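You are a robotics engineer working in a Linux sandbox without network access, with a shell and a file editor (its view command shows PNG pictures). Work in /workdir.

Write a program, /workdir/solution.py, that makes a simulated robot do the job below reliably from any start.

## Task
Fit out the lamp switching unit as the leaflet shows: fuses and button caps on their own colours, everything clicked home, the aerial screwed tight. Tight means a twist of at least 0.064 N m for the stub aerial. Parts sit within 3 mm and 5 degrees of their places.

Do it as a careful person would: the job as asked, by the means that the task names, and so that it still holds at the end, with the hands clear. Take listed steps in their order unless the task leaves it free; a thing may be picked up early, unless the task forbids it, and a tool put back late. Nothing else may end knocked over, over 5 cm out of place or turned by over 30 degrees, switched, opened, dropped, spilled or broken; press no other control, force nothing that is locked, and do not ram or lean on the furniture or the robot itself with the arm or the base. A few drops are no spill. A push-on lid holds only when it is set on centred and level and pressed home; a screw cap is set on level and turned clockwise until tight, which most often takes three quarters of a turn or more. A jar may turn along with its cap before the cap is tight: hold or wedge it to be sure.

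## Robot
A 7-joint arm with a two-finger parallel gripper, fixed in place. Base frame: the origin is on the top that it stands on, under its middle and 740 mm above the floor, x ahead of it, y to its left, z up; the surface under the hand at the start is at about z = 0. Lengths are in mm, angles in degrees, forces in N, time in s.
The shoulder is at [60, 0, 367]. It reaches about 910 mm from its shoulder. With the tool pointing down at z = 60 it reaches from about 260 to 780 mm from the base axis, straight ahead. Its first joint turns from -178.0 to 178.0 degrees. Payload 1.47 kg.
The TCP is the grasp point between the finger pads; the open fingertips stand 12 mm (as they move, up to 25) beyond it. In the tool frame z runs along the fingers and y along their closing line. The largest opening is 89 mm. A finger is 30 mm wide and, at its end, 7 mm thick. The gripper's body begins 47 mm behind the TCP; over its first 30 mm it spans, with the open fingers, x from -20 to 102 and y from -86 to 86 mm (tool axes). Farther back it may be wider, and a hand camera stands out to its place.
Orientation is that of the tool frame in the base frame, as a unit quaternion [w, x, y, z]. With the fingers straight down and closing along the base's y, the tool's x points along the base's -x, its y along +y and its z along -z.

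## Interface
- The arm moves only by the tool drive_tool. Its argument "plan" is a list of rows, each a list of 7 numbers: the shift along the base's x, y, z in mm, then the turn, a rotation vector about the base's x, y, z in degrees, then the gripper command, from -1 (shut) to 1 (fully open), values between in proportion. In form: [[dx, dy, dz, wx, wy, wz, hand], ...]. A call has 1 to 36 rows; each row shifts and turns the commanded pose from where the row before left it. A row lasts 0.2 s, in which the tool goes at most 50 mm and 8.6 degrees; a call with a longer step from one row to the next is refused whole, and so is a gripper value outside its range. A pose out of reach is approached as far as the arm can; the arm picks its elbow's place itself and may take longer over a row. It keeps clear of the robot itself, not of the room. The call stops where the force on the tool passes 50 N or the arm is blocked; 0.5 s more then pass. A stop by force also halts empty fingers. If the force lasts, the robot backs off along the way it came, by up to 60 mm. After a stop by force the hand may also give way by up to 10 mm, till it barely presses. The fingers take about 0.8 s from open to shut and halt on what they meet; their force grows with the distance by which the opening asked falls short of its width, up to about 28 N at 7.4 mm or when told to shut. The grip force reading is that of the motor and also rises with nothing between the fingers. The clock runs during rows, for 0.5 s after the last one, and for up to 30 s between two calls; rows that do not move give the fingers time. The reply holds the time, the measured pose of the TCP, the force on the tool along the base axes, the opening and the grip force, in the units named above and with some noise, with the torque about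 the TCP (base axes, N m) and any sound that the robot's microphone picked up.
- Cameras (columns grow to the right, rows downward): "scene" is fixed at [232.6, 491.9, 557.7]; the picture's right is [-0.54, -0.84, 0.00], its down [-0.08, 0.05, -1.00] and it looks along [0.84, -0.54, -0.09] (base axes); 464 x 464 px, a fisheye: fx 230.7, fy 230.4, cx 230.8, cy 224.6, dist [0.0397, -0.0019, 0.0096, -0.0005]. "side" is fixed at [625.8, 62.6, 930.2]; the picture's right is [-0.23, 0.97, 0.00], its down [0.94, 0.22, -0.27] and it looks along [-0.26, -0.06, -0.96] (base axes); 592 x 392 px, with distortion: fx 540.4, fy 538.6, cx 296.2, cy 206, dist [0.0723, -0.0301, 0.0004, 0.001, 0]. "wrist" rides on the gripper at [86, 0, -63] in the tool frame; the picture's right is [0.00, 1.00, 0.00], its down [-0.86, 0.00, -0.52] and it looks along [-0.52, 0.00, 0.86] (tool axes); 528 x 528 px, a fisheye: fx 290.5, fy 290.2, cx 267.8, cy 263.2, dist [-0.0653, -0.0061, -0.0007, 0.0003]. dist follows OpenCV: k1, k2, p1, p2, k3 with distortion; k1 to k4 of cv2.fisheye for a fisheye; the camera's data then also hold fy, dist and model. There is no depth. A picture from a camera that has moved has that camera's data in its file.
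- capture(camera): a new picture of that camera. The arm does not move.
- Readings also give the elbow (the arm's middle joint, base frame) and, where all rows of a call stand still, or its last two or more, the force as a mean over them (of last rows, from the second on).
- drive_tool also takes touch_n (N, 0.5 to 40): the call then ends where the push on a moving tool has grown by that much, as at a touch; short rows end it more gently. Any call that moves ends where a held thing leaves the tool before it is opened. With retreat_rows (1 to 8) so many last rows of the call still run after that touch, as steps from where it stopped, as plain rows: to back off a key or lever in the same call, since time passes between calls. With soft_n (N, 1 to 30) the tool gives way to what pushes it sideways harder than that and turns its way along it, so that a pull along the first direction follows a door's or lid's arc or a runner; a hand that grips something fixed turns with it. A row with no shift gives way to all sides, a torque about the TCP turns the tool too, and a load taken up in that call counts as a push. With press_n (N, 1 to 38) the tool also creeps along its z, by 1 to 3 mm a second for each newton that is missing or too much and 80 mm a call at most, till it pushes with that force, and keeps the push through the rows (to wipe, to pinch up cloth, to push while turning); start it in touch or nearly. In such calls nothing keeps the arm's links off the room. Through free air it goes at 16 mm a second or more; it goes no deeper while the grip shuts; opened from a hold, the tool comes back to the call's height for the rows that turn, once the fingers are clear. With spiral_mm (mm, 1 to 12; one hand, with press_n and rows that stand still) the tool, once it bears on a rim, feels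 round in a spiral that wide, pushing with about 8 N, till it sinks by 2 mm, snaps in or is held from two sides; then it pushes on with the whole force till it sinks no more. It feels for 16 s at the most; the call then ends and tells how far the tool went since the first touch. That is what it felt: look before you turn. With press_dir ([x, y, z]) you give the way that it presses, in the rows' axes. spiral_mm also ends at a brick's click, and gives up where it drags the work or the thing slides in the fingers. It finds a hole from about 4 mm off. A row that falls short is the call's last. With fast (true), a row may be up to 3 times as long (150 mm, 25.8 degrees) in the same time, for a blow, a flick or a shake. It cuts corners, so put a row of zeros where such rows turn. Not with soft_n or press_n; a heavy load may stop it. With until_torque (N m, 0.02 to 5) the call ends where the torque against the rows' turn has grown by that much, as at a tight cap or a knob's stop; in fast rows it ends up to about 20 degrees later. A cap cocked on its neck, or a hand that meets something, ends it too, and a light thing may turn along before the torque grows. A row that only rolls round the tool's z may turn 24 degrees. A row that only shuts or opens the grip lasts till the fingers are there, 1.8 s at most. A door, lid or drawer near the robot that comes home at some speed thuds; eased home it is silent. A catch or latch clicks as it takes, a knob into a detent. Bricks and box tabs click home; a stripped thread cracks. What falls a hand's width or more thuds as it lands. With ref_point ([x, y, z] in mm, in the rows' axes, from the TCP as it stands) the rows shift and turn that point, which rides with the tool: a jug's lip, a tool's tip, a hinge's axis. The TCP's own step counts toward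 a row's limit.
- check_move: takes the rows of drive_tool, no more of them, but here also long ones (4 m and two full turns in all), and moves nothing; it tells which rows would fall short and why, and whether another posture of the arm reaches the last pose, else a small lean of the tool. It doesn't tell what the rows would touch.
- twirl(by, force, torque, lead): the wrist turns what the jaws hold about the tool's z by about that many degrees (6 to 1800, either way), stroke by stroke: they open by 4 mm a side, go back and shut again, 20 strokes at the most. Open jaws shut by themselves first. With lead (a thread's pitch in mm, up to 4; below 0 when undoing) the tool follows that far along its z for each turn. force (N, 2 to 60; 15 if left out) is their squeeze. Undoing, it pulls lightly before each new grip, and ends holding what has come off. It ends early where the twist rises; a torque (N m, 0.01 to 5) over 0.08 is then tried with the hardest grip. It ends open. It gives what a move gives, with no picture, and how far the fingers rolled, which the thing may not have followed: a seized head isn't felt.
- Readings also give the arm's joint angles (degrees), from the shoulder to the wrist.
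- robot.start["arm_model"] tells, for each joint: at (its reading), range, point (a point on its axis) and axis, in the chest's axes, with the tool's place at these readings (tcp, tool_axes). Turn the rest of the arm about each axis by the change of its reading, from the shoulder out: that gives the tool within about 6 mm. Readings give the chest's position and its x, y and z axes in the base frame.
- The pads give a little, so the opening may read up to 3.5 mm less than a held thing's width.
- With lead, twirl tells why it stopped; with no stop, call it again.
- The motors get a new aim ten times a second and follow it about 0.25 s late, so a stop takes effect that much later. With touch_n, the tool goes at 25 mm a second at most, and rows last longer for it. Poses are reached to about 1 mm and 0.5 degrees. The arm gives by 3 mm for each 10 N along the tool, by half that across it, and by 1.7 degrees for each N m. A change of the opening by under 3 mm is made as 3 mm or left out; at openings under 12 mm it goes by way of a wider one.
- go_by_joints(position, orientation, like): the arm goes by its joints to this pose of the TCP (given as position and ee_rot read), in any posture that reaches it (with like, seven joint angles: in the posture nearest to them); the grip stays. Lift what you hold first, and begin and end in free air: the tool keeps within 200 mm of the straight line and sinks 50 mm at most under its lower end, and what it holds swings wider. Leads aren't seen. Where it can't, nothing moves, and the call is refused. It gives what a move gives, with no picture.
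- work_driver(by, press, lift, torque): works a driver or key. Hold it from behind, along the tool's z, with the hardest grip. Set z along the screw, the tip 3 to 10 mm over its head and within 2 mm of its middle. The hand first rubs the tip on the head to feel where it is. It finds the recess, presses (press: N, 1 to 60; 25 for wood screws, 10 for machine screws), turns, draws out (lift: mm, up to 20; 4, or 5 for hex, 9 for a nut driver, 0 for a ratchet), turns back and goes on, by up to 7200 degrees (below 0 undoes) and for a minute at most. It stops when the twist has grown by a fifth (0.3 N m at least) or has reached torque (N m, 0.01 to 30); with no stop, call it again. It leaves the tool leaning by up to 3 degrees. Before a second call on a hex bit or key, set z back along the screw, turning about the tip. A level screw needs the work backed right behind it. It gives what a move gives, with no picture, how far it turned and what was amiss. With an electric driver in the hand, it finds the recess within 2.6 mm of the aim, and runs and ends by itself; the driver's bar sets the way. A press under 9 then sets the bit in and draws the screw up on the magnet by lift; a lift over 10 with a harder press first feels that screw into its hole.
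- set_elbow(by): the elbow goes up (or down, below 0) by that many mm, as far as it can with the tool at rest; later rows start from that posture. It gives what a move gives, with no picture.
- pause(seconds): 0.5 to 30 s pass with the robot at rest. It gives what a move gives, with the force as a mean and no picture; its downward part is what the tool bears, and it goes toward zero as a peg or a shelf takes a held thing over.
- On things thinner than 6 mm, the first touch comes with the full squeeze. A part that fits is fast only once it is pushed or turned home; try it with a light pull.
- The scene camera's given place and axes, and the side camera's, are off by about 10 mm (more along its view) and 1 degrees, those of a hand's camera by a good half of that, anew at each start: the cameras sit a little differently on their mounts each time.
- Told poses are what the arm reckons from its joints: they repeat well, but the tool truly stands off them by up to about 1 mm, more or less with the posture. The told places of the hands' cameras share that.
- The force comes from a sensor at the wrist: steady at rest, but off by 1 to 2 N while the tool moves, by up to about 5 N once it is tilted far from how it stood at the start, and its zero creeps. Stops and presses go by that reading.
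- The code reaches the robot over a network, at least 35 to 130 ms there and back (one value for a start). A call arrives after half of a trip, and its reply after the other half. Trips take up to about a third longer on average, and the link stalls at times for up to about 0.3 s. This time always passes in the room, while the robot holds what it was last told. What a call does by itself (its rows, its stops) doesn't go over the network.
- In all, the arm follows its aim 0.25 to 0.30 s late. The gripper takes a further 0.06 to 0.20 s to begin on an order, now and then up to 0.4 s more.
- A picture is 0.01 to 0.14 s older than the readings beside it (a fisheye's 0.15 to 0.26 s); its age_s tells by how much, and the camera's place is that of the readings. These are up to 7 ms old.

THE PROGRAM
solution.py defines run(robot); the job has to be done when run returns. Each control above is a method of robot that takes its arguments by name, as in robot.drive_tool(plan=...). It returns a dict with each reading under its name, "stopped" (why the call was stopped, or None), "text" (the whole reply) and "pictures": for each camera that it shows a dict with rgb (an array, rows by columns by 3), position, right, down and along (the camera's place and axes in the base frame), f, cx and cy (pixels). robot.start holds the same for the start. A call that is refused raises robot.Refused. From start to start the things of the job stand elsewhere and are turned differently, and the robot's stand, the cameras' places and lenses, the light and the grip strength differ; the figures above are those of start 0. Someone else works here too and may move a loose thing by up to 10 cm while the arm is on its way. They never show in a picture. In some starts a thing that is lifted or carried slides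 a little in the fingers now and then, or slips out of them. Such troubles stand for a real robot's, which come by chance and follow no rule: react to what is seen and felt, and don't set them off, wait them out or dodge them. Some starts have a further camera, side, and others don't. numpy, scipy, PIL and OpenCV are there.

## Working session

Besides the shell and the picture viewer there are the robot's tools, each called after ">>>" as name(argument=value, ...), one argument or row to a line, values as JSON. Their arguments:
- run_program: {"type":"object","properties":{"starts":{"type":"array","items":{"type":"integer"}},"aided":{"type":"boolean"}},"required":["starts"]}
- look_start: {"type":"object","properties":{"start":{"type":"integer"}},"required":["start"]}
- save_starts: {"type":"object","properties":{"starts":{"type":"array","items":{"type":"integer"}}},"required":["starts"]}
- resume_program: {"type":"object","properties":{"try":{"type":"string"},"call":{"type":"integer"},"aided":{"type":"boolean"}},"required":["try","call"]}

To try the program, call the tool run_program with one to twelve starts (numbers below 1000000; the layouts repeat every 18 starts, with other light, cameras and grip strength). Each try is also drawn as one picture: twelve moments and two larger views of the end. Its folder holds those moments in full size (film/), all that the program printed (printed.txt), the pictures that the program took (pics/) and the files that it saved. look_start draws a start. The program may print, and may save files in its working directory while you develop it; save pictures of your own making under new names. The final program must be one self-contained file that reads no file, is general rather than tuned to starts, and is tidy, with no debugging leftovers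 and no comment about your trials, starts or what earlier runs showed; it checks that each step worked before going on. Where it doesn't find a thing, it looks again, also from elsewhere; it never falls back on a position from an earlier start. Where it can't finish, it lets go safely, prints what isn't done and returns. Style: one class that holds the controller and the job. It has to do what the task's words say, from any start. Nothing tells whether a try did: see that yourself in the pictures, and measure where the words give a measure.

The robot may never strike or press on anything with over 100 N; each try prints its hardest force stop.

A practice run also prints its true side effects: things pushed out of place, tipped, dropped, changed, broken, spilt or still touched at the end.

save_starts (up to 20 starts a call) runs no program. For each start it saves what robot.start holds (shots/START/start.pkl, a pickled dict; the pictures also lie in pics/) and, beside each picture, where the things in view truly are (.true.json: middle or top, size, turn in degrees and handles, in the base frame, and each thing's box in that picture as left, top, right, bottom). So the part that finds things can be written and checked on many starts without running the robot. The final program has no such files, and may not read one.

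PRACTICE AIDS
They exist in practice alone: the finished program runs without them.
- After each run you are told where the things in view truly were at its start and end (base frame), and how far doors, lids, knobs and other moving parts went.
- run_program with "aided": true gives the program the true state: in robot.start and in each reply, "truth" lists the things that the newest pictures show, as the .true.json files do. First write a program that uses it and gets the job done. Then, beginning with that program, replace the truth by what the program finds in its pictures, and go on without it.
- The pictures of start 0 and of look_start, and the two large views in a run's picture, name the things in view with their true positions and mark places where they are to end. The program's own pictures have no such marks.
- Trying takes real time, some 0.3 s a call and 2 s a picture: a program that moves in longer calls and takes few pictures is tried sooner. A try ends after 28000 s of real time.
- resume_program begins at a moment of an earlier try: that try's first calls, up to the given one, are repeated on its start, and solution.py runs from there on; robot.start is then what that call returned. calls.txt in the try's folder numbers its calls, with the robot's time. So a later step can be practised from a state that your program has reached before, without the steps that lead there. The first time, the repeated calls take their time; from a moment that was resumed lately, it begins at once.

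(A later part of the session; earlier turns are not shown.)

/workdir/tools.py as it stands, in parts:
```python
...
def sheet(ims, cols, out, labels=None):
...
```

>>> run_program(
  starts=[2,3,4,5,6,7,8,9],
  aided=true,
)

```text
start 2: the program ran to its end; ended at 68 s after 56 calls; force stops 0; side effects: none; picture: runs/024_start2/film.png
truly, at the start (base frame, mm): lamp switching unit middle [352.0, -267.0, 11.0], turned -130.0 degrees; relay middle [354.0, 97.0, 11.0], turned -40.0 degrees; relay middle [274.0, -98.0, 11.0], turned -170.0 degrees; relay middle [219.0, -4.0, 11.0], turned 35.0 degrees; purple fuse middle [510.0, -366.0, 3.0], turned 26.0 degrees; red fuse middle [484.0, -305.0, 3.0], turned 18.0 degrees; yellow fuse middle [696.0, -337.0, 3.0], turned 80.0 degrees; blue button cap middle [160.0, -145.0, 7.0], turned 170.0 degrees; white button cap middle [295.0, 18.0, 7.0], turned 59.0 degrees; orange button cap middle [343.0, -19.0, 7.0], turned -120.0 degrees; radio board middle [516.0, -482.0, 6.0], turned -84.0 degrees; stub aerial middle [572.0, -304.0, 6.0], turned 152.0 degrees
truly, at the end (base frame, mm): lamp switching unit middle [352.0, -267.0, 11.0], turned -130.0 degrees; relay middle [354.0, 97.0, 11.0], turned -40.0 degrees; relay middle [274.0, -98.0, 11.0], turned -170.0 degrees; relay middle [219.0, -4.0, 11.0], turned 35.0 degrees; purple fuse middle [510.0, -366.0, 3.0], turned 26.0 degrees; red fuse middle [484.0, -305.0, 3.0], turned 18.0 degrees; yellow fuse middle [696.0, -337.0, 3.0], turned 80.0 degrees; blue button cap middle [160.0, -145.0, 7.0], turned 170.0 degrees; white button cap middle [295.0, 18.0, 7.0], turned 59.0 degrees; orange button cap middle [343.0, -19.0, 7.0], turned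 -120.0 degrees; radio board middle [516.0, -482.0, 6.0], turned -84.0 degrees; stub aerial middle [572.0, -304.0, 6.0], turned 152.0 degrees; leaflet middle [619.0, -53.0, 133.0], turned -56.0 degrees

start 3: the program ran to its end; ended at 65 s after 58 calls; force stops 0; side effects: none; picture: runs/024_start3/film.png
truly, at the start (base frame, mm): lamp switching unit middle [437.0, -227.0, 11.0], turned -48.0 degrees; relay middle [117.0, -167.0, 11.0], turned -58.0 degrees; relay middle [214.0, -14.0, 11.0], turned -133.0 degrees; relay middle [213.0, -180.0, 11.0], turned -15.0 degrees; purple fuse middle [707.0, -506.0, 3.0], turned 104.0 degrees; red fuse middle [648.0, -331.0, 3.0], turned -62.0 degrees; yellow fuse middle [475.0, -453.0, 3.0], turned 58.0 degrees; blue button cap middle [337.0, 57.0, 7.0], turned 153.0 degrees; white button cap middle [282.0, -261.0, 7.0], turned 69.0 degrees; orange button cap middle [280.0, -44.0, 7.0], turned -72.0 degrees; radio board middle [487.0, -587.0, 6.0], turned 5.0 degrees; stub aerial middle [607.0, -359.0, 6.0], turned -32.0 degrees; leaflet middle [653.0, -112.0, 133.0], turned -43.0 degrees
truly, at the end (base frame, mm): lamp switching unit middle [437.0, -227.0, 11.0], turned -48.0 degrees; relay middle [117.0, -167.0, 11.0], turned -58.0 degrees; relay middle [214.0, -14.0, 11.0], turned -133.0 degrees; relay middle [213.0, -180.0, 11.0], turned -15.0 degrees; purple fuse middle [707.0, -506.0, 3.0], turned 104.0 degrees; red fuse middle [648.0, -331.0, 3.0], turned -62.0 degrees; yellow fuse middle [475.0, -453.0, 3.0], turned 58.0 degrees; blue button cap middle [337.0, 57.0, 7.0], turned 153.0 degrees; white button cap middle [282.0, -261.0, 7.0], turned 69.0 degrees; orange button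 cap middle [280.0, -44.0, 7.0], turned -72.0 degrees; radio board middle [487.0, -587.0, 6.0], turned 5.0 degrees; stub aerial middle [607.0, -359.0, 6.0], turned -32.0 degrees; leaflet middle [653.0, -112.0, 133.0], turned -43.0 degrees
REFUSED [-73. -44.   2. 147.   8.  59.  57.] it found no way there; nothing moved
REFUSED [-73. -44.   2. 147.   8.  59.  57.] it found no way there; nothing moved
REFUSED [-73. -44.   2. 147.   8.  59.  57.] it found no way there; nothing moved
cannot [   0. -430.  310.]
REFUSED [-55. -48.   2. 150.   7.  60.  59.] it found no way there; nothing moved
REFUSED [-55. -48.   2. 150.   7.  60.  59.] it found no way there; nothing moved
REFUSED [-55. -48.   2. 150.   7.  60.  59.] it found no way there; nothing moved
cannot [ 246.6 -352.2  310. ]
REFUSED [-36. -51.   2. 153.   4.  61.  64.] it found no way there; nothing moved
REFUSED [-36. -51.   2. 153.   4.  61.  64.] it found no way there; nothing moved
REFUSED [-36. -51.   2. 153.   4.  61.  64.] it found no way there; nothing moved
cannot [ 404.1 -147.1  310. ]

start 4: the program ran to its end; ended at 69 s after 52 calls; force stops 0; side effects: none; picture: runs/024_start4/film.png
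truly, at the start (base frame, mm): lamp switching unit middle [275.0, -316.0, 11.0], turned -136.0 degrees; relay middle [351.0, -27.0, 11.0], turned -30.0 degrees; relay middle [389.0, -175.0, 11.0], turned -126.0 degrees; relay middle [330.0, 130.0, 11.0], turned -69.0 degrees; purple fuse middle [547.0, -501.0, 3.0], turned -142.0 degrees; red fuse middle [460.0, -159.0, 3.0], turned 5.0 degrees; yellow fuse middle [334.0, -436.0, 3.0], turned -88.0 degrees; blue button cap middle [309.0, -66.0, 7.0], turned -143.0 degrees; white button cap middle [218.0, -12.0, 7.0], turned -72.0 degrees; orange button cap middle [199.0, -137.0, 7.0], turned 84.0 degrees; radio board middle [559.0, -594.0, 6.0], turned 107.0 degrees; stub aerial middle [426.0, -373.0, 6.0], turned -171.0 degrees
truly, at the end (base frame, mm): lamp switching unit middle [275.0, -316.0, 11.0], turned -136.0 degrees; relay middle [351.0, -27.0, 11.0], turned -30.0 degrees; relay middle [389.0, -175.0, 11.0], turned -126.0 degrees; relay middle [330.0, 130.0, 11.0], turned -69.0 degrees; purple fuse middle [547.0, -501.0, 3.0], turned -142.0 degrees; red fuse middle [460.0, -159.0, 3.0], turned 5.0 degrees; yellow fuse middle [334.0, -436.0, 3.0], turned -88.0 degrees; blue button cap middle [309.0, -66.0, 7.0], turned -143.0 degrees; white button cap middle [218.0, -12.0, 7.0], turned -72.0 degrees; orange button cap middle [199.0, -137.0, 7.0], turned 84.0 degrees; radio board middle [559.0, -594.0, 6.0], turned 107.0 degrees; stub aerial middle [426.0, -373.0, 6.0], turned -171.0 degrees; leaflet middle [542.0, -25.0, 133.0], turned -46.0 degrees
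cannot [ 259.4 -284.   146.1]
cannot [247.4 -13.6 102.9]

start 5: the program ran to its end; ended at 71 s after 53 calls; force stops 0; side effects: none; picture: runs/024_start5/film.png
truly, at the start (base frame, mm): lamp switching unit middle [235.0, -391.0, 11.0], turned -90.0 degrees; relay middle [276.0, -215.0, 11.0], turned 9.0 degrees; relay middle [186.0, 6.0, 11.0], turned -116.0 degrees; relay middle [17.0, -352.0, 11.0], turned -87.0 degrees; purple fuse middle [126.0, -645.0, 3.0], turned 136.0 degrees; red fuse middle [248.0, -684.0, 5.0], turned 26.0 degrees; yellow fuse middle [73.0, -466.0, 3.0], turned -144.0 degrees; blue button cap middle [75.0, -302.0, 7.0], turned -6.0 degrees; white button cap middle [99.0, -372.0, 7.0], turned -23.0 degrees; orange button cap middle [195.0, -111.0, 7.0], turned -173.0 degrees; radio board middle [152.0, -580.0, 6.0], turned 146.0 degrees; stub aerial middle [147.0, -712.0, 6.0], turned 104.0 degrees
truly, at the end (base frame, mm): lamp switching unit middle [235.0, -391.0, 11.0], turned -90.0 degrees; relay middle [276.0, -215.0, 11.0], turned 9.0 degrees; relay middle [186.0, 6.0, 11.0], turned -116.0 degrees; relay middle [17.0, -352.0, 11.0], turned -87.0 degrees; purple fuse middle [126.0, -645.0, 3.0], turned 136.0 degrees; red fuse middle [248.0, -684.0, 5.0], turned 26.0 degrees; yellow fuse middle [73.0, -466.0, 3.0], turned -144.0 degrees; blue button cap middle [75.0, -302.0, 7.0], turned -6.0 degrees; white button cap middle [99.0, -372.0, 7.0], turned -23.0 degrees; orange button cap middle [195.0, -111.0, 7.0], turned -173.0 degrees; radio board middle [152.0, -580.0, 6.0], turned 146.0 degrees; stub aerial middle [147.0, -712.0, 6.0], turned 104.0 degrees; leaflet middle [467.0, -364.0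, 133.0], turned -79.0 degrees
truly, parts that move: bench meter range knob turns from 0 (shut) to 180 (open) degrees: 0 at the start, 0 to 0 on the way, 0 at the end
cannot [ 225.2 -356.8  146.1]

start 6: the program ran to its end; ended at 64 s after 50 calls; force stops 0; side effects: none; picture: runs/024_start6/film.png
truly, at the start (base frame, mm): lamp switching unit middle [366.0, -435.0, 11.0], turned 136.0 degrees; relay middle [268.0, -189.0, 11.0], turned 166.0 degrees; relay middle [547.0, -306.0, 11.0], turned -35.0 degrees; relay middle [323.0, -115.0, 11.0], turned -24.0 degrees; purple fuse middle [508.0, -605.0, 3.0], turned -144.0 degrees; red fuse middle [786.0, -304.0, 3.0], turned -74.0 degrees; yellow fuse middle [526.0, -177.0, 3.0], turned 18.0 degrees; blue button cap middle [416.0, -211.0, 7.0], turned 121.0 degrees; white button cap middle [401.0, -13.0, 7.0], turned 2.0 degrees; orange button cap middle [501.0, -216.0, 7.0], turned -111.0 degrees; radio board middle [649.0, -333.0, 6.0], turned -109.0 degrees; stub aerial middle [615.0, -441.0, 6.0], turned -49.0 degrees; leaflet middle [668.0, -61.0, 133.0], turned -44.0 degrees
truly, at the end (base frame, mm): lamp switching unit middle [366.0, -435.0, 11.0], turned 136.0 degrees; relay middle [268.0, -189.0, 11.0], turned 166.0 degrees; relay middle [547.0, -306.0, 11.0], turned -35.0 degrees; relay middle [323.0, -115.0, 11.0], turned -24.0 degrees; purple fuse middle [508.0, -605.0, 3.0], turned -144.0 degrees; red fuse middle [786.0, -304.0, 3.0], turned -74.0 degrees; yellow fuse middle [526.0, -177.0, 3.0], turned 18.0 degrees; blue button cap middle [416.0, -211.0, 7.0], turned 121.0 degrees; white button cap middle [401.0, -13.0, 7.0], turned 2.0 degrees; orange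 button cap middle [501.0, -216.0, 7.0], turned -111.0 degrees; radio board middle [649.0, -333.0, 6.0], turned -109.0 degrees; stub aerial middle [615.0, -441.0, 6.0], turned -49.0 degrees; leaflet middle [668.0, -61.0, 133.0], turned -44.0 degrees
cannot [370.1 -12.  102.4]

start 7: the program ran to its end; ended at 75 s after 57 calls; force stops 0; side effects: none; picture: runs/024_start7/film.png
truly, at the start (base frame, mm): lamp switching unit middle [442.0, -335.0, 11.0], turned 44.0 degrees; relay middle [317.0, -279.0, 11.0], turned -55.0 degrees; relay middle [203.0, 13.0, 11.0], turned -98.0 degrees; relay middle [260.0, -199.0, 11.0], turned 168.0 degrees; purple fuse middle [638.0, -542.0, 3.0], turned -180.0 degrees; red fuse middle [725.0, -441.0, 5.0], turned 79.0 degrees; yellow fuse middle [692.0, -328.0, 3.0], turned 99.0 degrees; blue button cap middle [417.0, -152.0, 7.0], turned -118.0 degrees; white button cap middle [534.0, 33.0, 7.0], turned 39.0 degrees; orange button cap middle [332.0, -76.0, 7.0], turned 9.0 degrees; radio board middle [656.0, -300.0, 6.0], turned -47.0 degrees; stub aerial middle [732.0, -379.0, 6.0], turned -27.0 degrees
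truly, at the end (base frame, mm): lamp switching unit middle [442.0, -335.0, 11.0], turned 44.0 degrees; relay middle [317.0, -279.0, 11.0], turned -55.0 degrees; relay middle [203.0, 13.0, 11.0], turned -98.0 degrees; relay middle [260.0, -199.0, 11.0], turned 168.0 degrees; purple fuse middle [638.0, -542.0, 3.0], turned -180.0 degrees; red fuse middle [725.0, -441.0, 5.0], turned 79.0 degrees; yellow fuse middle [692.0, -328.0, 3.0], turned 99.0 degrees; blue button cap middle [417.0, -152.0, 7.0], turned -118.0 degrees; white button cap middle [534.0, 33.0, 7.0], turned 39.0 degrees; orange button cap middle [332.0, -76.0, 7.0], turned 9.0 degrees; radio board middle [656.0, -300.0, 6.0], turned -47.0 degrees; stub aerial middle [732.0, -379.0, 6.0], turned -27.0 degrees; leaflet middle [729.0, -161.0, 133.0], turned -50.0 degrees
truly, parts that move: bench meter range knob turns from 0 (shut) to 180 (open) degrees: 0 at the start, 0 to 0 on the way, 0 at the end

start 8: the program ran to its end; ended at 72 s after 57 calls; force stops 0; side effects: none; picture: runs/024_start8/film.png
truly, at the start (base frame, mm): lamp switching unit middle [428.0, -272.0, 11.0], turned -46.0 degrees; relay middle [256.0, -63.0, 11.0], turned -68.0 degrees; relay middle [239.0, 2.0, 11.0], turned -1.0 degrees; relay middle [274.0, -137.0, 11.0], turned 138.0 degrees; purple fuse middle [490.0, -471.0, 3.0], turned -90.0 degrees; red fuse middle [527.0, -209.0, 3.0], turned -180.0 degrees; yellow fuse middle [520.0, -650.0, 3.0], turned 173.0 degrees; blue button cap middle [330.0, -72.0, 7.0], turned 56.0 degrees; white button cap middle [177.0, -216.0, 7.0], turned 68.0 degrees; orange button cap middle [220.0, -162.0, 7.0], turned 29.0 degrees; radio board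 middle [542.0, -529.0, 6.0], turned -136.0 degrees; stub aerial middle [682.0, -369.0, 6.0], turned 117.0 degrees; leaflet middle [643.0, -126.0, 133.0], turned -48.0 degrees
truly, at the end (base frame, mm): lamp switching unit middle [428.0, -272.0, 11.0], turned -46.0 degrees; relay middle [256.0, -63.0, 11.0], turned -68.0 degrees; relay middle [239.0, 2.0, 11.0], turned -1.0 degrees; relay middle [274.0, -137.0, 11.0], turned 138.0 degrees; purple fuse middle [490.0, -471.0, 3.0], turned -90.0 degrees; red fuse middle [527.0, -209.0, 3.0], turned -180.0 degrees; yellow fuse middle [520.0, -650.0, 3.0], turned 173.0 degrees; blue button cap middle [330.0, -72.0, 7.0], turned 56.0 degrees; white button cap middle [177.0, -216.0, 7.0], turned 68.0 degrees; orange button cap middle [220.0, -162.0, 7.0], turned 29.0 degrees; radio board middle [542.0, -529.0, 6.0], turned -136.0 degrees; stub aerial middle [682.0, -369.0, 6.0], turned 117.0 degrees
truly, parts that move: bench meter range knob turns from 0 (shut) to 180 (open) degrees: 0 at the start, 0 to 0 on the way, 0 at the end

start 9: the program ran to its end; ended at 68 s after 55 calls; force stops 0; side effects: none; picture: runs/024_start9/film.png
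truly, at the start (base frame, mm): lamp switching unit middle [529.0, -240.0, 11.0], turned -45.0 degrees; relay middle [471.0, -44.0, 11.0], turned -151.0 degrees; relay middle [417.0, -89.0, 11.0], turned -35.0 degrees; relay middle [274.0, -21.0, 11.0], turned -5.0 degrees; purple fuse middle [499.0, -484.0, 3.0], turned 5.0 degrees; red fuse middle [711.0, -408.0, 6.0], turned 11.0 degrees; yellow fuse middle [621.0, -140.0, 3.0], turned -53.0 degrees; blue button cap middle [312.0, -131.0, 7.0], turned -141.0 degrees; white button cap middle [406.0, -346.0, 7.0], turned -4.0 degrees; orange button cap middle [282.0, 69.0, 7.0], turned -148.0 degrees; radio board middle [576.0, -552.0, 6.0], turned -97.0 degrees; stub aerial middle [784.0, -352.0, 6.0], turned -70.0 degrees
truly, at the end (base frame, mm): lamp switching unit middle [529.0, -240.0, 11.0], turned -45.0 degrees; relay middle [471.0, -44.0, 11.0], turned -151.0 degrees; relay middle [417.0, -89.0, 11.0], turned -35.0 degrees; relay middle [274.0, -21.0, 11.0], turned -5.0 degrees; purple fuse middle [499.0, -484.0, 3.0], turned 5.0 degrees; red fuse middle [711.0, -408.0, 6.0], turned 11.0 degrees; yellow fuse middle [621.0, -140.0, 3.0], turned -53.0 degrees; blue button cap middle [312.0, -131.0, 7.0], turned -141.0 degrees; white button cap middle [406.0, -346.0, 7.0], turned -4.0 degrees; orange button cap middle [282.0, 69.0, 7.0], turned -148.0 degrees; radio board middle [576.0, -552.0, 6.0], turned -97.0 degrees; stub aerial middle [784.0, -352.0, 6.0], turned -70.0 degrees
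truly, parts that move: bench meter range knob turns from 0 (shut) to 180 (open) degrees: 0 at the start, 0 to 0 on the way, 0 at the end
```

>>> run_program(
  starts=[10,11,12,13,14,15,16,17],
  aided=true,
)

```text
start 10: the program ran to its end; ended at 70 s after 58 calls; force stops 0; side effects: none; picture: runs/025_start10/film.png
truly, at the start (base frame, mm): lamp switching unit middle [470.0, -166.0, 11.0], turned -45.0 degrees; relay middle [217.0, 100.0, 11.0], turned -27.0 degrees; relay middle [390.0, 51.0, 11.0], turned -151.0 degrees; relay middle [314.0, 75.0, 11.0], turned 139.0 degrees; purple fuse middle [493.0, -340.0, 3.0], turned -137.0 degrees; red fuse middle [643.0, -177.0, 3.0], turned 64.0 degrees; yellow fuse middle [734.0, -269.0, 3.0], turned 20.0 degrees; blue button cap middle [332.0, -47.0, 7.0], turned 41.0 degrees; white button cap middle [267.0, -66.0, 7.0], turned 127.0 degrees; orange button cap middle [304.0, -153.0, 7.0], turned -125.0 degrees; radio board middle [555.0, -470.0, 6.0], turned 89.0 degrees; stub aerial middle [654.0, -272.0, 6.0], turned -157.0 degrees
truly, at the end (base frame, mm): lamp switching unit middle [470.0, -166.0, 11.0], turned -45.0 degrees; relay middle [217.0, 100.0, 11.0], turned -27.0 degrees; relay middle [390.0, 51.0, 11.0], turned -151.0 degrees; relay middle [314.0, 75.0, 11.0], turned 139.0 degrees; purple fuse middle [493.0, -340.0, 3.0], turned -137.0 degrees; red fuse middle [643.0, -177.0, 3.0], turned 64.0 degrees; yellow fuse middle [734.0, -269.0, 3.0], turned 20.0 degrees; blue button cap middle [332.0, -47.0, 7.0], turned 41.0 degrees; white button cap middle [267.0, -66.0, 7.0], turned 127.0 degrees; orange button cap middle [304.0, -153.0, 7.0], turned -125.0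 degrees; radio board middle [555.0, -470.0, 6.0], turned 89.0 degrees; stub aerial middle [654.0, -272.0, 6.0], turned -157.0 degrees; leaflet middle [673.0, -3.0, 133.0], turned -48.0 degrees

start 11: the program ran to its end; ended at 65 s after 54 calls; force stops 0; side effects: none; picture: runs/025_start11/film.png
truly, at the start (base frame, mm): lamp switching unit middle [371.0, -153.0, 11.0], turned 46.0 degrees; relay middle [294.0, -47.0, 11.0], turned -58.0 degrees; relay middle [316.0, 14.0, 11.0], turned 29.0 degrees; relay middle [526.0, -46.0, 11.0], turned 77.0 degrees; purple fuse middle [600.0, -255.0, 3.0], turned 169.0 degrees; red fuse middle [762.0, -192.0, 3.0], turned -52.0 degrees; yellow fuse middle [491.0, -225.0, 3.0], turned -55.0 degrees; blue button cap middle [598.0, -120.0, 7.0], turned 40.0 degrees; white button cap middle [569.0, -158.0, 7.0], turned -89.0 degrees; orange button cap middle [305.0, 179.0, 7.0], turned 93.0 degrees; radio board middle [556.0, -431.0, 6.0], turned 23.0 degrees; stub aerial middle [518.0, -301.0, 6.0], turned -80.0 degrees; leaflet middle [600.0, 109.0, 133.0], turned -44.0 degrees
truly, at the end (base frame, mm): lamp switching unit middle [371.0, -153.0, 11.0], turned 46.0 degrees; relay middle [294.0, -47.0, 11.0], turned -58.0 degrees; relay middle [316.0, 14.0, 11.0], turned 29.0 degrees; relay middle [526.0, -46.0, 11.0], turned 77.0 degrees; purple fuse middle [600.0, -255.0, 3.0], turned 169.0 degrees; red fuse middle [762.0, -192.0, 3.0], turned -52.0 degrees; yellow fuse middle [491.0, -225.0, 3.0], turned -55.0 degrees; blue button cap middle [598.0, -120.0, 7.0], turned 40.0 degrees; white button cap middle [569.0, -158.0, 7.0], turned -89.0 degrees; orange button cap middle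 [305.0, 179.0, 7.0], turned 93.0 degrees; radio board middle [556.0, -431.0, 6.0], turned 23.0 degrees; stub aerial middle [518.0, -301.0, 6.0], turned -80.0 degrees; leaflet middle [600.0, 109.0, 133.0], turned -44.0 degrees
truly, parts that move: bench meter range knob turns from 0 (shut) to 180 (open) degrees: 0 at the start, 0 to 0 on the way, 0 at the end
hop [-25.   1.   0. 148.  -5.  41. 166.] dev [ 10.2  -0.1 -10.3   0.1   0.5  -0.2  -0.5] dq 108.0 t 2.9 
cannot [ 288.2 -149.5  124. ]

start 12: the program ran to its end; ended at 72 s after 54 calls; force stops 0; side effects: none; picture: runs/025_start12/film.png
truly, at the start (base frame, mm): lamp switching unit middle [354.0, -257.0, 11.0], turned -47.0 degrees; relay middle [218.0, -37.0, 11.0], turned 18.0 degrees; relay middle [161.0, -256.0, 11.0], turned 73.0 degrees; relay middle [296.0, -57.0, 11.0], turned -101.0 degrees; purple fuse middle [506.0, -498.0, 3.0], turned 110.0 degrees; red fuse middle [253.0, -327.0, 3.0], turned 7.0 degrees; yellow fuse middle [459.0, -560.0, 3.0], turned 49.0 degrees; blue button cap middle [446.0, -427.0, 7.0], turned 46.0 degrees; white button cap middle [252.0, 0.0, 7.0], turned -6.0 degrees; orange button cap middle [78.0, -336.0, 7.0], turned 124.0 degrees; radio board middle [187.0, -357.0, 6.0], turned -57.0 degrees; stub aerial middle [365.0, -551.0, 6.0], turned 53.0 degrees
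truly, at the end (base frame, mm): lamp switching unit middle [354.0, -257.0, 11.0], turned -47.0 degrees; relay middle [218.0, -37.0, 11.0], turned 18.0 degrees; relay middle [161.0, -256.0, 11.0], turned 73.0 degrees; relay middle [296.0, -57.0, 11.0], turned -101.0 degrees; purple fuse middle [506.0, -498.0, 3.0], turned 110.0 degrees; red fuse middle [253.0, -327.0, 3.0], turned 7.0 degrees; yellow fuse middle [459.0, -560.0, 3.0], turned 49.0 degrees; blue button cap middle [446.0, -427.0, 7.0], turned 46.0 degrees; white button cap middle [252.0, 0.0, 7.0], turned -6.0 degrees; orange button cap middle [78.0, -336.0, 7.0], turned 124.0 degrees; radio board middle [187.0, -357.0, 6.0], turned -57.0 degrees; stub aerial middle [365.0, -551.0, 6.0], turned 53.0 degrees; leaflet middle [544.0, -103.0, 133.0], turned -47.0 degrees

start 13: the program ran to its end; ended at 62 s after 49 calls; force stops 0; side effects: none; picture: runs/025_start13/film.png
truly, at the start (base frame, mm): lamp switching unit middle [289.0, -340.0, 11.0], turned 72.0 degrees; relay middle [374.0, -142.0, 11.0], turned 51.0 degrees; relay middle [111.0, -195.0, 11.0], turned 56.0 degrees; relay middle [204.0, -137.0, 11.0], turned -34.0 degrees; purple fuse middle [472.0, -241.0, 3.0], turned 174.0 degrees; red fuse middle [569.0, -407.0, 6.0], turned -76.0 degrees; yellow fuse middle [633.0, -526.0, 3.0], turned 153.0 degrees; blue button cap middle [280.0, -22.0, 7.0], turned -38.0 degrees; white button cap middle [360.0, -84.0, 7.0], turned -32.0 degrees; orange button cap middle [286.0, -112.0, 7.0], turned 45.0 degrees; radio board middle [497.0, -475.0, 6.0], turned 98.0 degrees; stub aerial middle [724.0, -257.0, 6.0], turned -117.0 degrees
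truly, at the end (base frame, mm): lamp switching unit middle [289.0, -340.0, 11.0], turned 72.0 degrees; relay middle [374.0, -142.0, 11.0], turned 51.0 degrees; relay middle [111.0, -195.0, 11.0], turned 56.0 degrees; relay middle [204.0, -137.0, 11.0], turned -34.0 degrees; purple fuse middle [472.0, -241.0, 3.0], turned 174.0 degrees; red fuse middle [569.0, -407.0, 6.0], turned -76.0 degrees; yellow fuse middle [633.0, -526.0, 3.0], turned 153.0 degrees; blue button cap middle [280.0, -22.0, 7.0], turned -38.0 degrees; white button cap middle [360.0, -84.0, 7.0], turned -32.0 degrees; orange button cap middle [286.0, -112.0, 7.0], turned 45.0 degrees; radio board middle [497.0, -475.0, 6.0], turned 98.0 degrees; stub aerial middle [724.0, -257.0, 6.0], turned -117.0 degrees; leaflet middle [524.0, 10.0, 133.0], turned -59.0 degrees
cannot [ 273.7 -307.8  146.1]
cannot [329.9 -77.  102.4]

start 14: the program ran to its end; ended at 67 s after 48 calls; force stops 0; side effects: none; picture: runs/025_start14/film.png
truly, at the start (base frame, mm): lamp switching unit middle [391.0, 194.0, 11.0], turned -137.0 degrees; relay middle [678.0, 324.0, 11.0], turned -116.0 degrees; relay middle [333.0, 437.0, 11.0], turned -83.0 degrees; relay middle [589.0, 257.0, 11.0], turned 95.0 degrees; purple fuse middle [202.0, 214.0, 3.0], turned 140.0 degrees; red fuse middle [153.0, 0.0, 3.0], turned -159.0 degrees; yellow fuse middle [364.0, -134.0, 3.0], turned -38.0 degrees; blue button cap middle [575.0, 355.0, 7.0], turned 50.0 degrees; white button cap middle [369.0, 377.0, 7.0], turned 43.0 degrees; orange button cap middle [664.0, 442.0, 7.0], turned 149.0 degrees; radio board middle [293.0, -25.0, 6.0], turned -51.0 degrees; stub aerial middle [397.0, 16.0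, 6.0], turned 59.0 degrees; leaflet middle [600.0, -1.0, 133.0], turned -126.0 degrees
truly, at the end (base frame, mm): lamp switching unit middle [391.0, 194.0, 11.0], turned -137.0 degrees; relay middle [678.0, 324.0, 11.0], turned -116.0 degrees; relay middle [333.0, 437.0, 11.0], turned -83.0 degrees; relay middle [589.0, 257.0, 11.0], turned 95.0 degrees; purple fuse middle [202.0, 214.0, 3.0], turned 140.0 degrees; red fuse middle [153.0, 0.0, 3.0], turned -159.0 degrees; yellow fuse middle [364.0, -134.0, 3.0], turned -38.0 degrees; blue button cap middle [575.0, 355.0, 7.0], turned 50.0 degrees; white button cap middle [369.0, 377.0, 7.0], turned 43.0 degrees; orange button cap middle [664.0, 442.0, 7.0], turned 149.0 degrees; radio board middle [293.0, -25.0, 6.0], turned -51.0 degrees; stub aerial middle [397.0, 16.0, 6.0], turned 59.0 degrees; leaflet middle [600.0, -1.0, 133.0], turned -126.0 degrees
truly, parts that move: bench meter range knob turns from 0 (shut) to 180 (open) degrees: 0 at the start, 0 to 0 on the way, 0 at the end; solder station heat knob turns from 0 (shut) to 270 (open) degrees: 0 at the start, 0 to 0 on the way, 0 at the end
cannot [382.7 186.7 150.2]
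cannot [333.8 134.  124. ]
cannot [366.1  14.8 101.4]

start 15: the program ran to its end; ended at 70 s after 54 calls; force stops 0; side effects: none; picture: runs/025_start15/film.png
truly, at the start (base frame, mm): lamp switching unit middle [402.0, -197.0, 11.0], turned 104.0 degrees; relay middle [196.0, 106.0, 11.0], turned 57.0 degrees; relay middle [377.0, 167.0, 11.0], turned -98.0 degrees; relay middle [358.0, 33.0, 11.0], turned -140.0 degrees; purple fuse middle [596.0, -378.0, 3.0], turned -179.0 degrees; red fuse middle [575.0, -480.0, 3.0], turned 90.0 degrees; yellow fuse middle [646.0, -514.0, 3.0], turned 146.0 degrees; blue button cap middle [288.0, 66.0, 7.0], turned -130.0 degrees; white button cap middle [188.0, 30.0, 7.0], turned -103.0 degrees; orange button cap middle [264.0, 100.0, 7.0], turned -93.0 degrees; radio board middle [464.0, -462.0, 6.0], turned -11.0 degrees; stub aerial middle [671.0, -254.0, 6.0], turned -146.0 degrees; leaflet middle [672.0, 18.0, 133.0], turned -54.0 degrees
truly, at the end (base frame, mm): lamp switching unit middle [402.0, -197.0, 11.0], turned 104.0 degrees; relay middle [196.0, 106.0, 11.0], turned 57.0 degrees; relay middle [377.0, 167.0, 11.0], turned -98.0 degrees; relay middle [358.0, 33.0, 11.0], turned -140.0 degrees; purple fuse middle [596.0, -378.0, 3.0], turned -179.0 degrees; red fuse middle [575.0, -480.0, 3.0], turned 90.0 degrees; yellow fuse middle [646.0, -514.0, 3.0], turned 146.0 degrees; blue button cap middle [288.0, 66.0, 7.0], turned -130.0 degrees; white button cap middle [188.0, 30.0, 7.0], turned -103.0 degrees; orange button cap middle [264.0, 100.0, 7.0], turned -93.0 degrees; radio board middle [464.0, -462.0, 6.0], turned -11.0 degrees; stub aerial middle [671.0, -254.0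, 6.0], turned -146.0 degrees; leaflet middle [672.0, 18.0, 133.0], turned -54.0 degrees
cannot [217.1  34.6 102.9]

start 16: the program ran to its end; ended at 63 s after 54 calls; force stops 0; side effects: none; picture: runs/025_start16/film.png
truly, at the start (base frame, mm): lamp switching unit middle [506.0, -272.0, 11.0], turned -45.0 degrees; relay middle [410.0, -116.0, 11.0], turned -16.0 degrees; relay middle [441.0, 44.0, 11.0], turned 44.0 degrees; relay middle [379.0, -350.0, 11.0], turned -32.0 degrees; purple fuse middle [491.0, -542.0, 3.0], turned 105.0 degrees; red fuse middle [635.0, -446.0, 3.0], turned -170.0 degrees; yellow fuse middle [490.0, -476.0, 3.0], turned -59.0 degrees; blue button cap middle [323.0, -2.0, 7.0], turned 45.0 degrees; white button cap middle [362.0, -417.0, 7.0], turned 139.0 degrees; orange button cap middle [260.0, -40.0, 7.0], turned 119.0 degrees; radio board middle [520.0, -612.0, 6.0], turned -1.0 degrees; stub aerial middle [564.0, -453.0, 6.0], turned 79.0 degrees
truly, at the end (base frame, mm): lamp switching unit middle [506.0, -272.0, 11.0], turned -45.0 degrees; relay middle [410.0, -116.0, 11.0], turned -16.0 degrees; relay middle [441.0, 44.0, 11.0], turned 44.0 degrees; relay middle [379.0, -350.0, 11.0], turned -32.0 degrees; purple fuse middle [491.0, -542.0, 3.0], turned 105.0 degrees; red fuse middle [635.0, -446.0, 3.0], turned -170.0 degrees; yellow fuse middle [490.0, -476.0, 3.0], turned -59.0 degrees; blue button cap middle [323.0, -2.0, 7.0], turned 45.0 degrees; white button cap middle [362.0, -417.0, 7.0], turned 139.0 degrees; orange button cap middle [260.0, -40.0, 7.0], turned 119.0 degrees; radio board middle [520.0, -612.0, 6.0], turned -1.0 degrees; stub aerial middle [564.0,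 -453.0, 6.0], turned 79.0 degrees; leaflet middle [685.0, -120.0, 133.0], turned -44.0 degrees

start 17: the program ran to its end; ended at 67 s after 55 calls; force stops 0; side effects: none; picture: runs/025_start17/film.png
truly, at the start (base frame, mm): lamp switching unit middle [472.0, -314.0, 11.0], turned 55.0 degrees; relay middle [497.0, -43.0, 11.0], turned 34.0 degrees; relay middle [394.0, -150.0, 11.0], turned 21.0 degrees; relay middle [421.0, 30.0, 11.0], turned 160.0 degrees; purple fuse middle [760.0, -439.0, 3.0], turned 88.0 degrees; red fuse middle [649.0, -459.0, 3.0], turned 41.0 degrees; yellow fuse middle [645.0, -366.0, 3.0], turned 164.0 degrees; blue button cap middle [279.0, -133.0, 7.0], turned -19.0 degrees; white button cap middle [430.0, -91.0, 7.0], turned -33.0 degrees; orange button cap middle [358.0, 134.0, 7.0], turned -44.0 degrees; radio board middle [603.0, -157.0, 6.0], turned -99.0 degrees; stub aerial middle [671.0, -199.0, 6.0], turned 38.0 degrees
truly, at the end (base frame, mm): lamp switching unit middle [472.0, -314.0, 11.0], turned 55.0 degrees; relay middle [497.0, -43.0, 11.0], turned 34.0 degrees; relay middle [394.0, -150.0, 11.0], turned 21.0 degrees; relay middle [421.0, 30.0, 11.0], turned 160.0 degrees; purple fuse middle [760.0, -439.0, 3.0], turned 88.0 degrees; red fuse middle [649.0, -459.0, 3.0], turned 41.0 degrees; yellow fuse middle [645.0, -366.0, 3.0], turned 164.0 degrees; blue button cap middle [279.0, -133.0, 7.0], turned -19.0 degrees; white button cap middle [430.0, -91.0, 7.0], turned -33.0 degrees; orange button cap middle [358.0, 134.0, 7.0], turned -44.0 degrees; radio board middle [603.0, -157.0, 6.0], turned -99.0 degrees; stub aerial middle [671.0, -199.0, 6.0], turned 38.0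 degrees; leaflet middle [757.0, 15.0, 133.0], turned -31.0 degrees
```

```bash
cd /workdir
cat > data.py <<'EOF'
import pickle, glob, numpy as np
def log(s):
    f=[x for x in glob.glob(f'/workdir/runs/02[345]_start{s}/log.pkl')][0]
    return pickle.load(open(f,'rb'))
def truth(s):
    T={}
    for l in log(s):
        for t in l[4] or []: T[(t['name'],tuple(np.round(t['centre'][:2],-1)))]=t
    return list(T.values())
EOF
python -c "
from data import *; from tools import *
L=log(14); print([ (l[0],l[2]) for l in L]); print(truth(14)[:3])
sheet([cv2.resize(l[1]['rgb'],(396,396),interpolation=cv2.INTER_AREA) for l in L],4,'tmp/a.png',[l[0] for l in L])
"
```

```text
[('start', 88.9), ('outer', 88.9), ('outer', 88.9), ('outer', 88.9), ('outer', 88.9), ('outer', 88.9), ('inner', 88.9), ('inner', 88.9), ('inner', 88.9), ('unit', 88.9), ('unit', 50.2), ('unit', 30.0), ('unit', 0.0), ('unit', 49.8), ('white button cap', 49.8)]
[{'name': 'lamp switching unit', 'centre': [391.0, 194.0, 11.0], 'size': [280.0, 160.0, 22.0], 'yaw': -137.0, 'tilt': 0, 'foot_top_z': [0.0, 22.0]}, {'name': 'relay', 'centre': [678.0, 324.0, 11.0], 'size': [28.0, 21.0, 35.0], 'yaw': -116.0, 'tilt': 90, 'foot_top_z': [0.0, 21.0]}, {'name': 'relay', 'centre': [333.0, 437.0, 11.0], 'size': [28.0, 21.0, 35.0], 'yaw': -83.0, 'tilt': 90, 'foot_top_z': [0.0, 21.0]}]
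```

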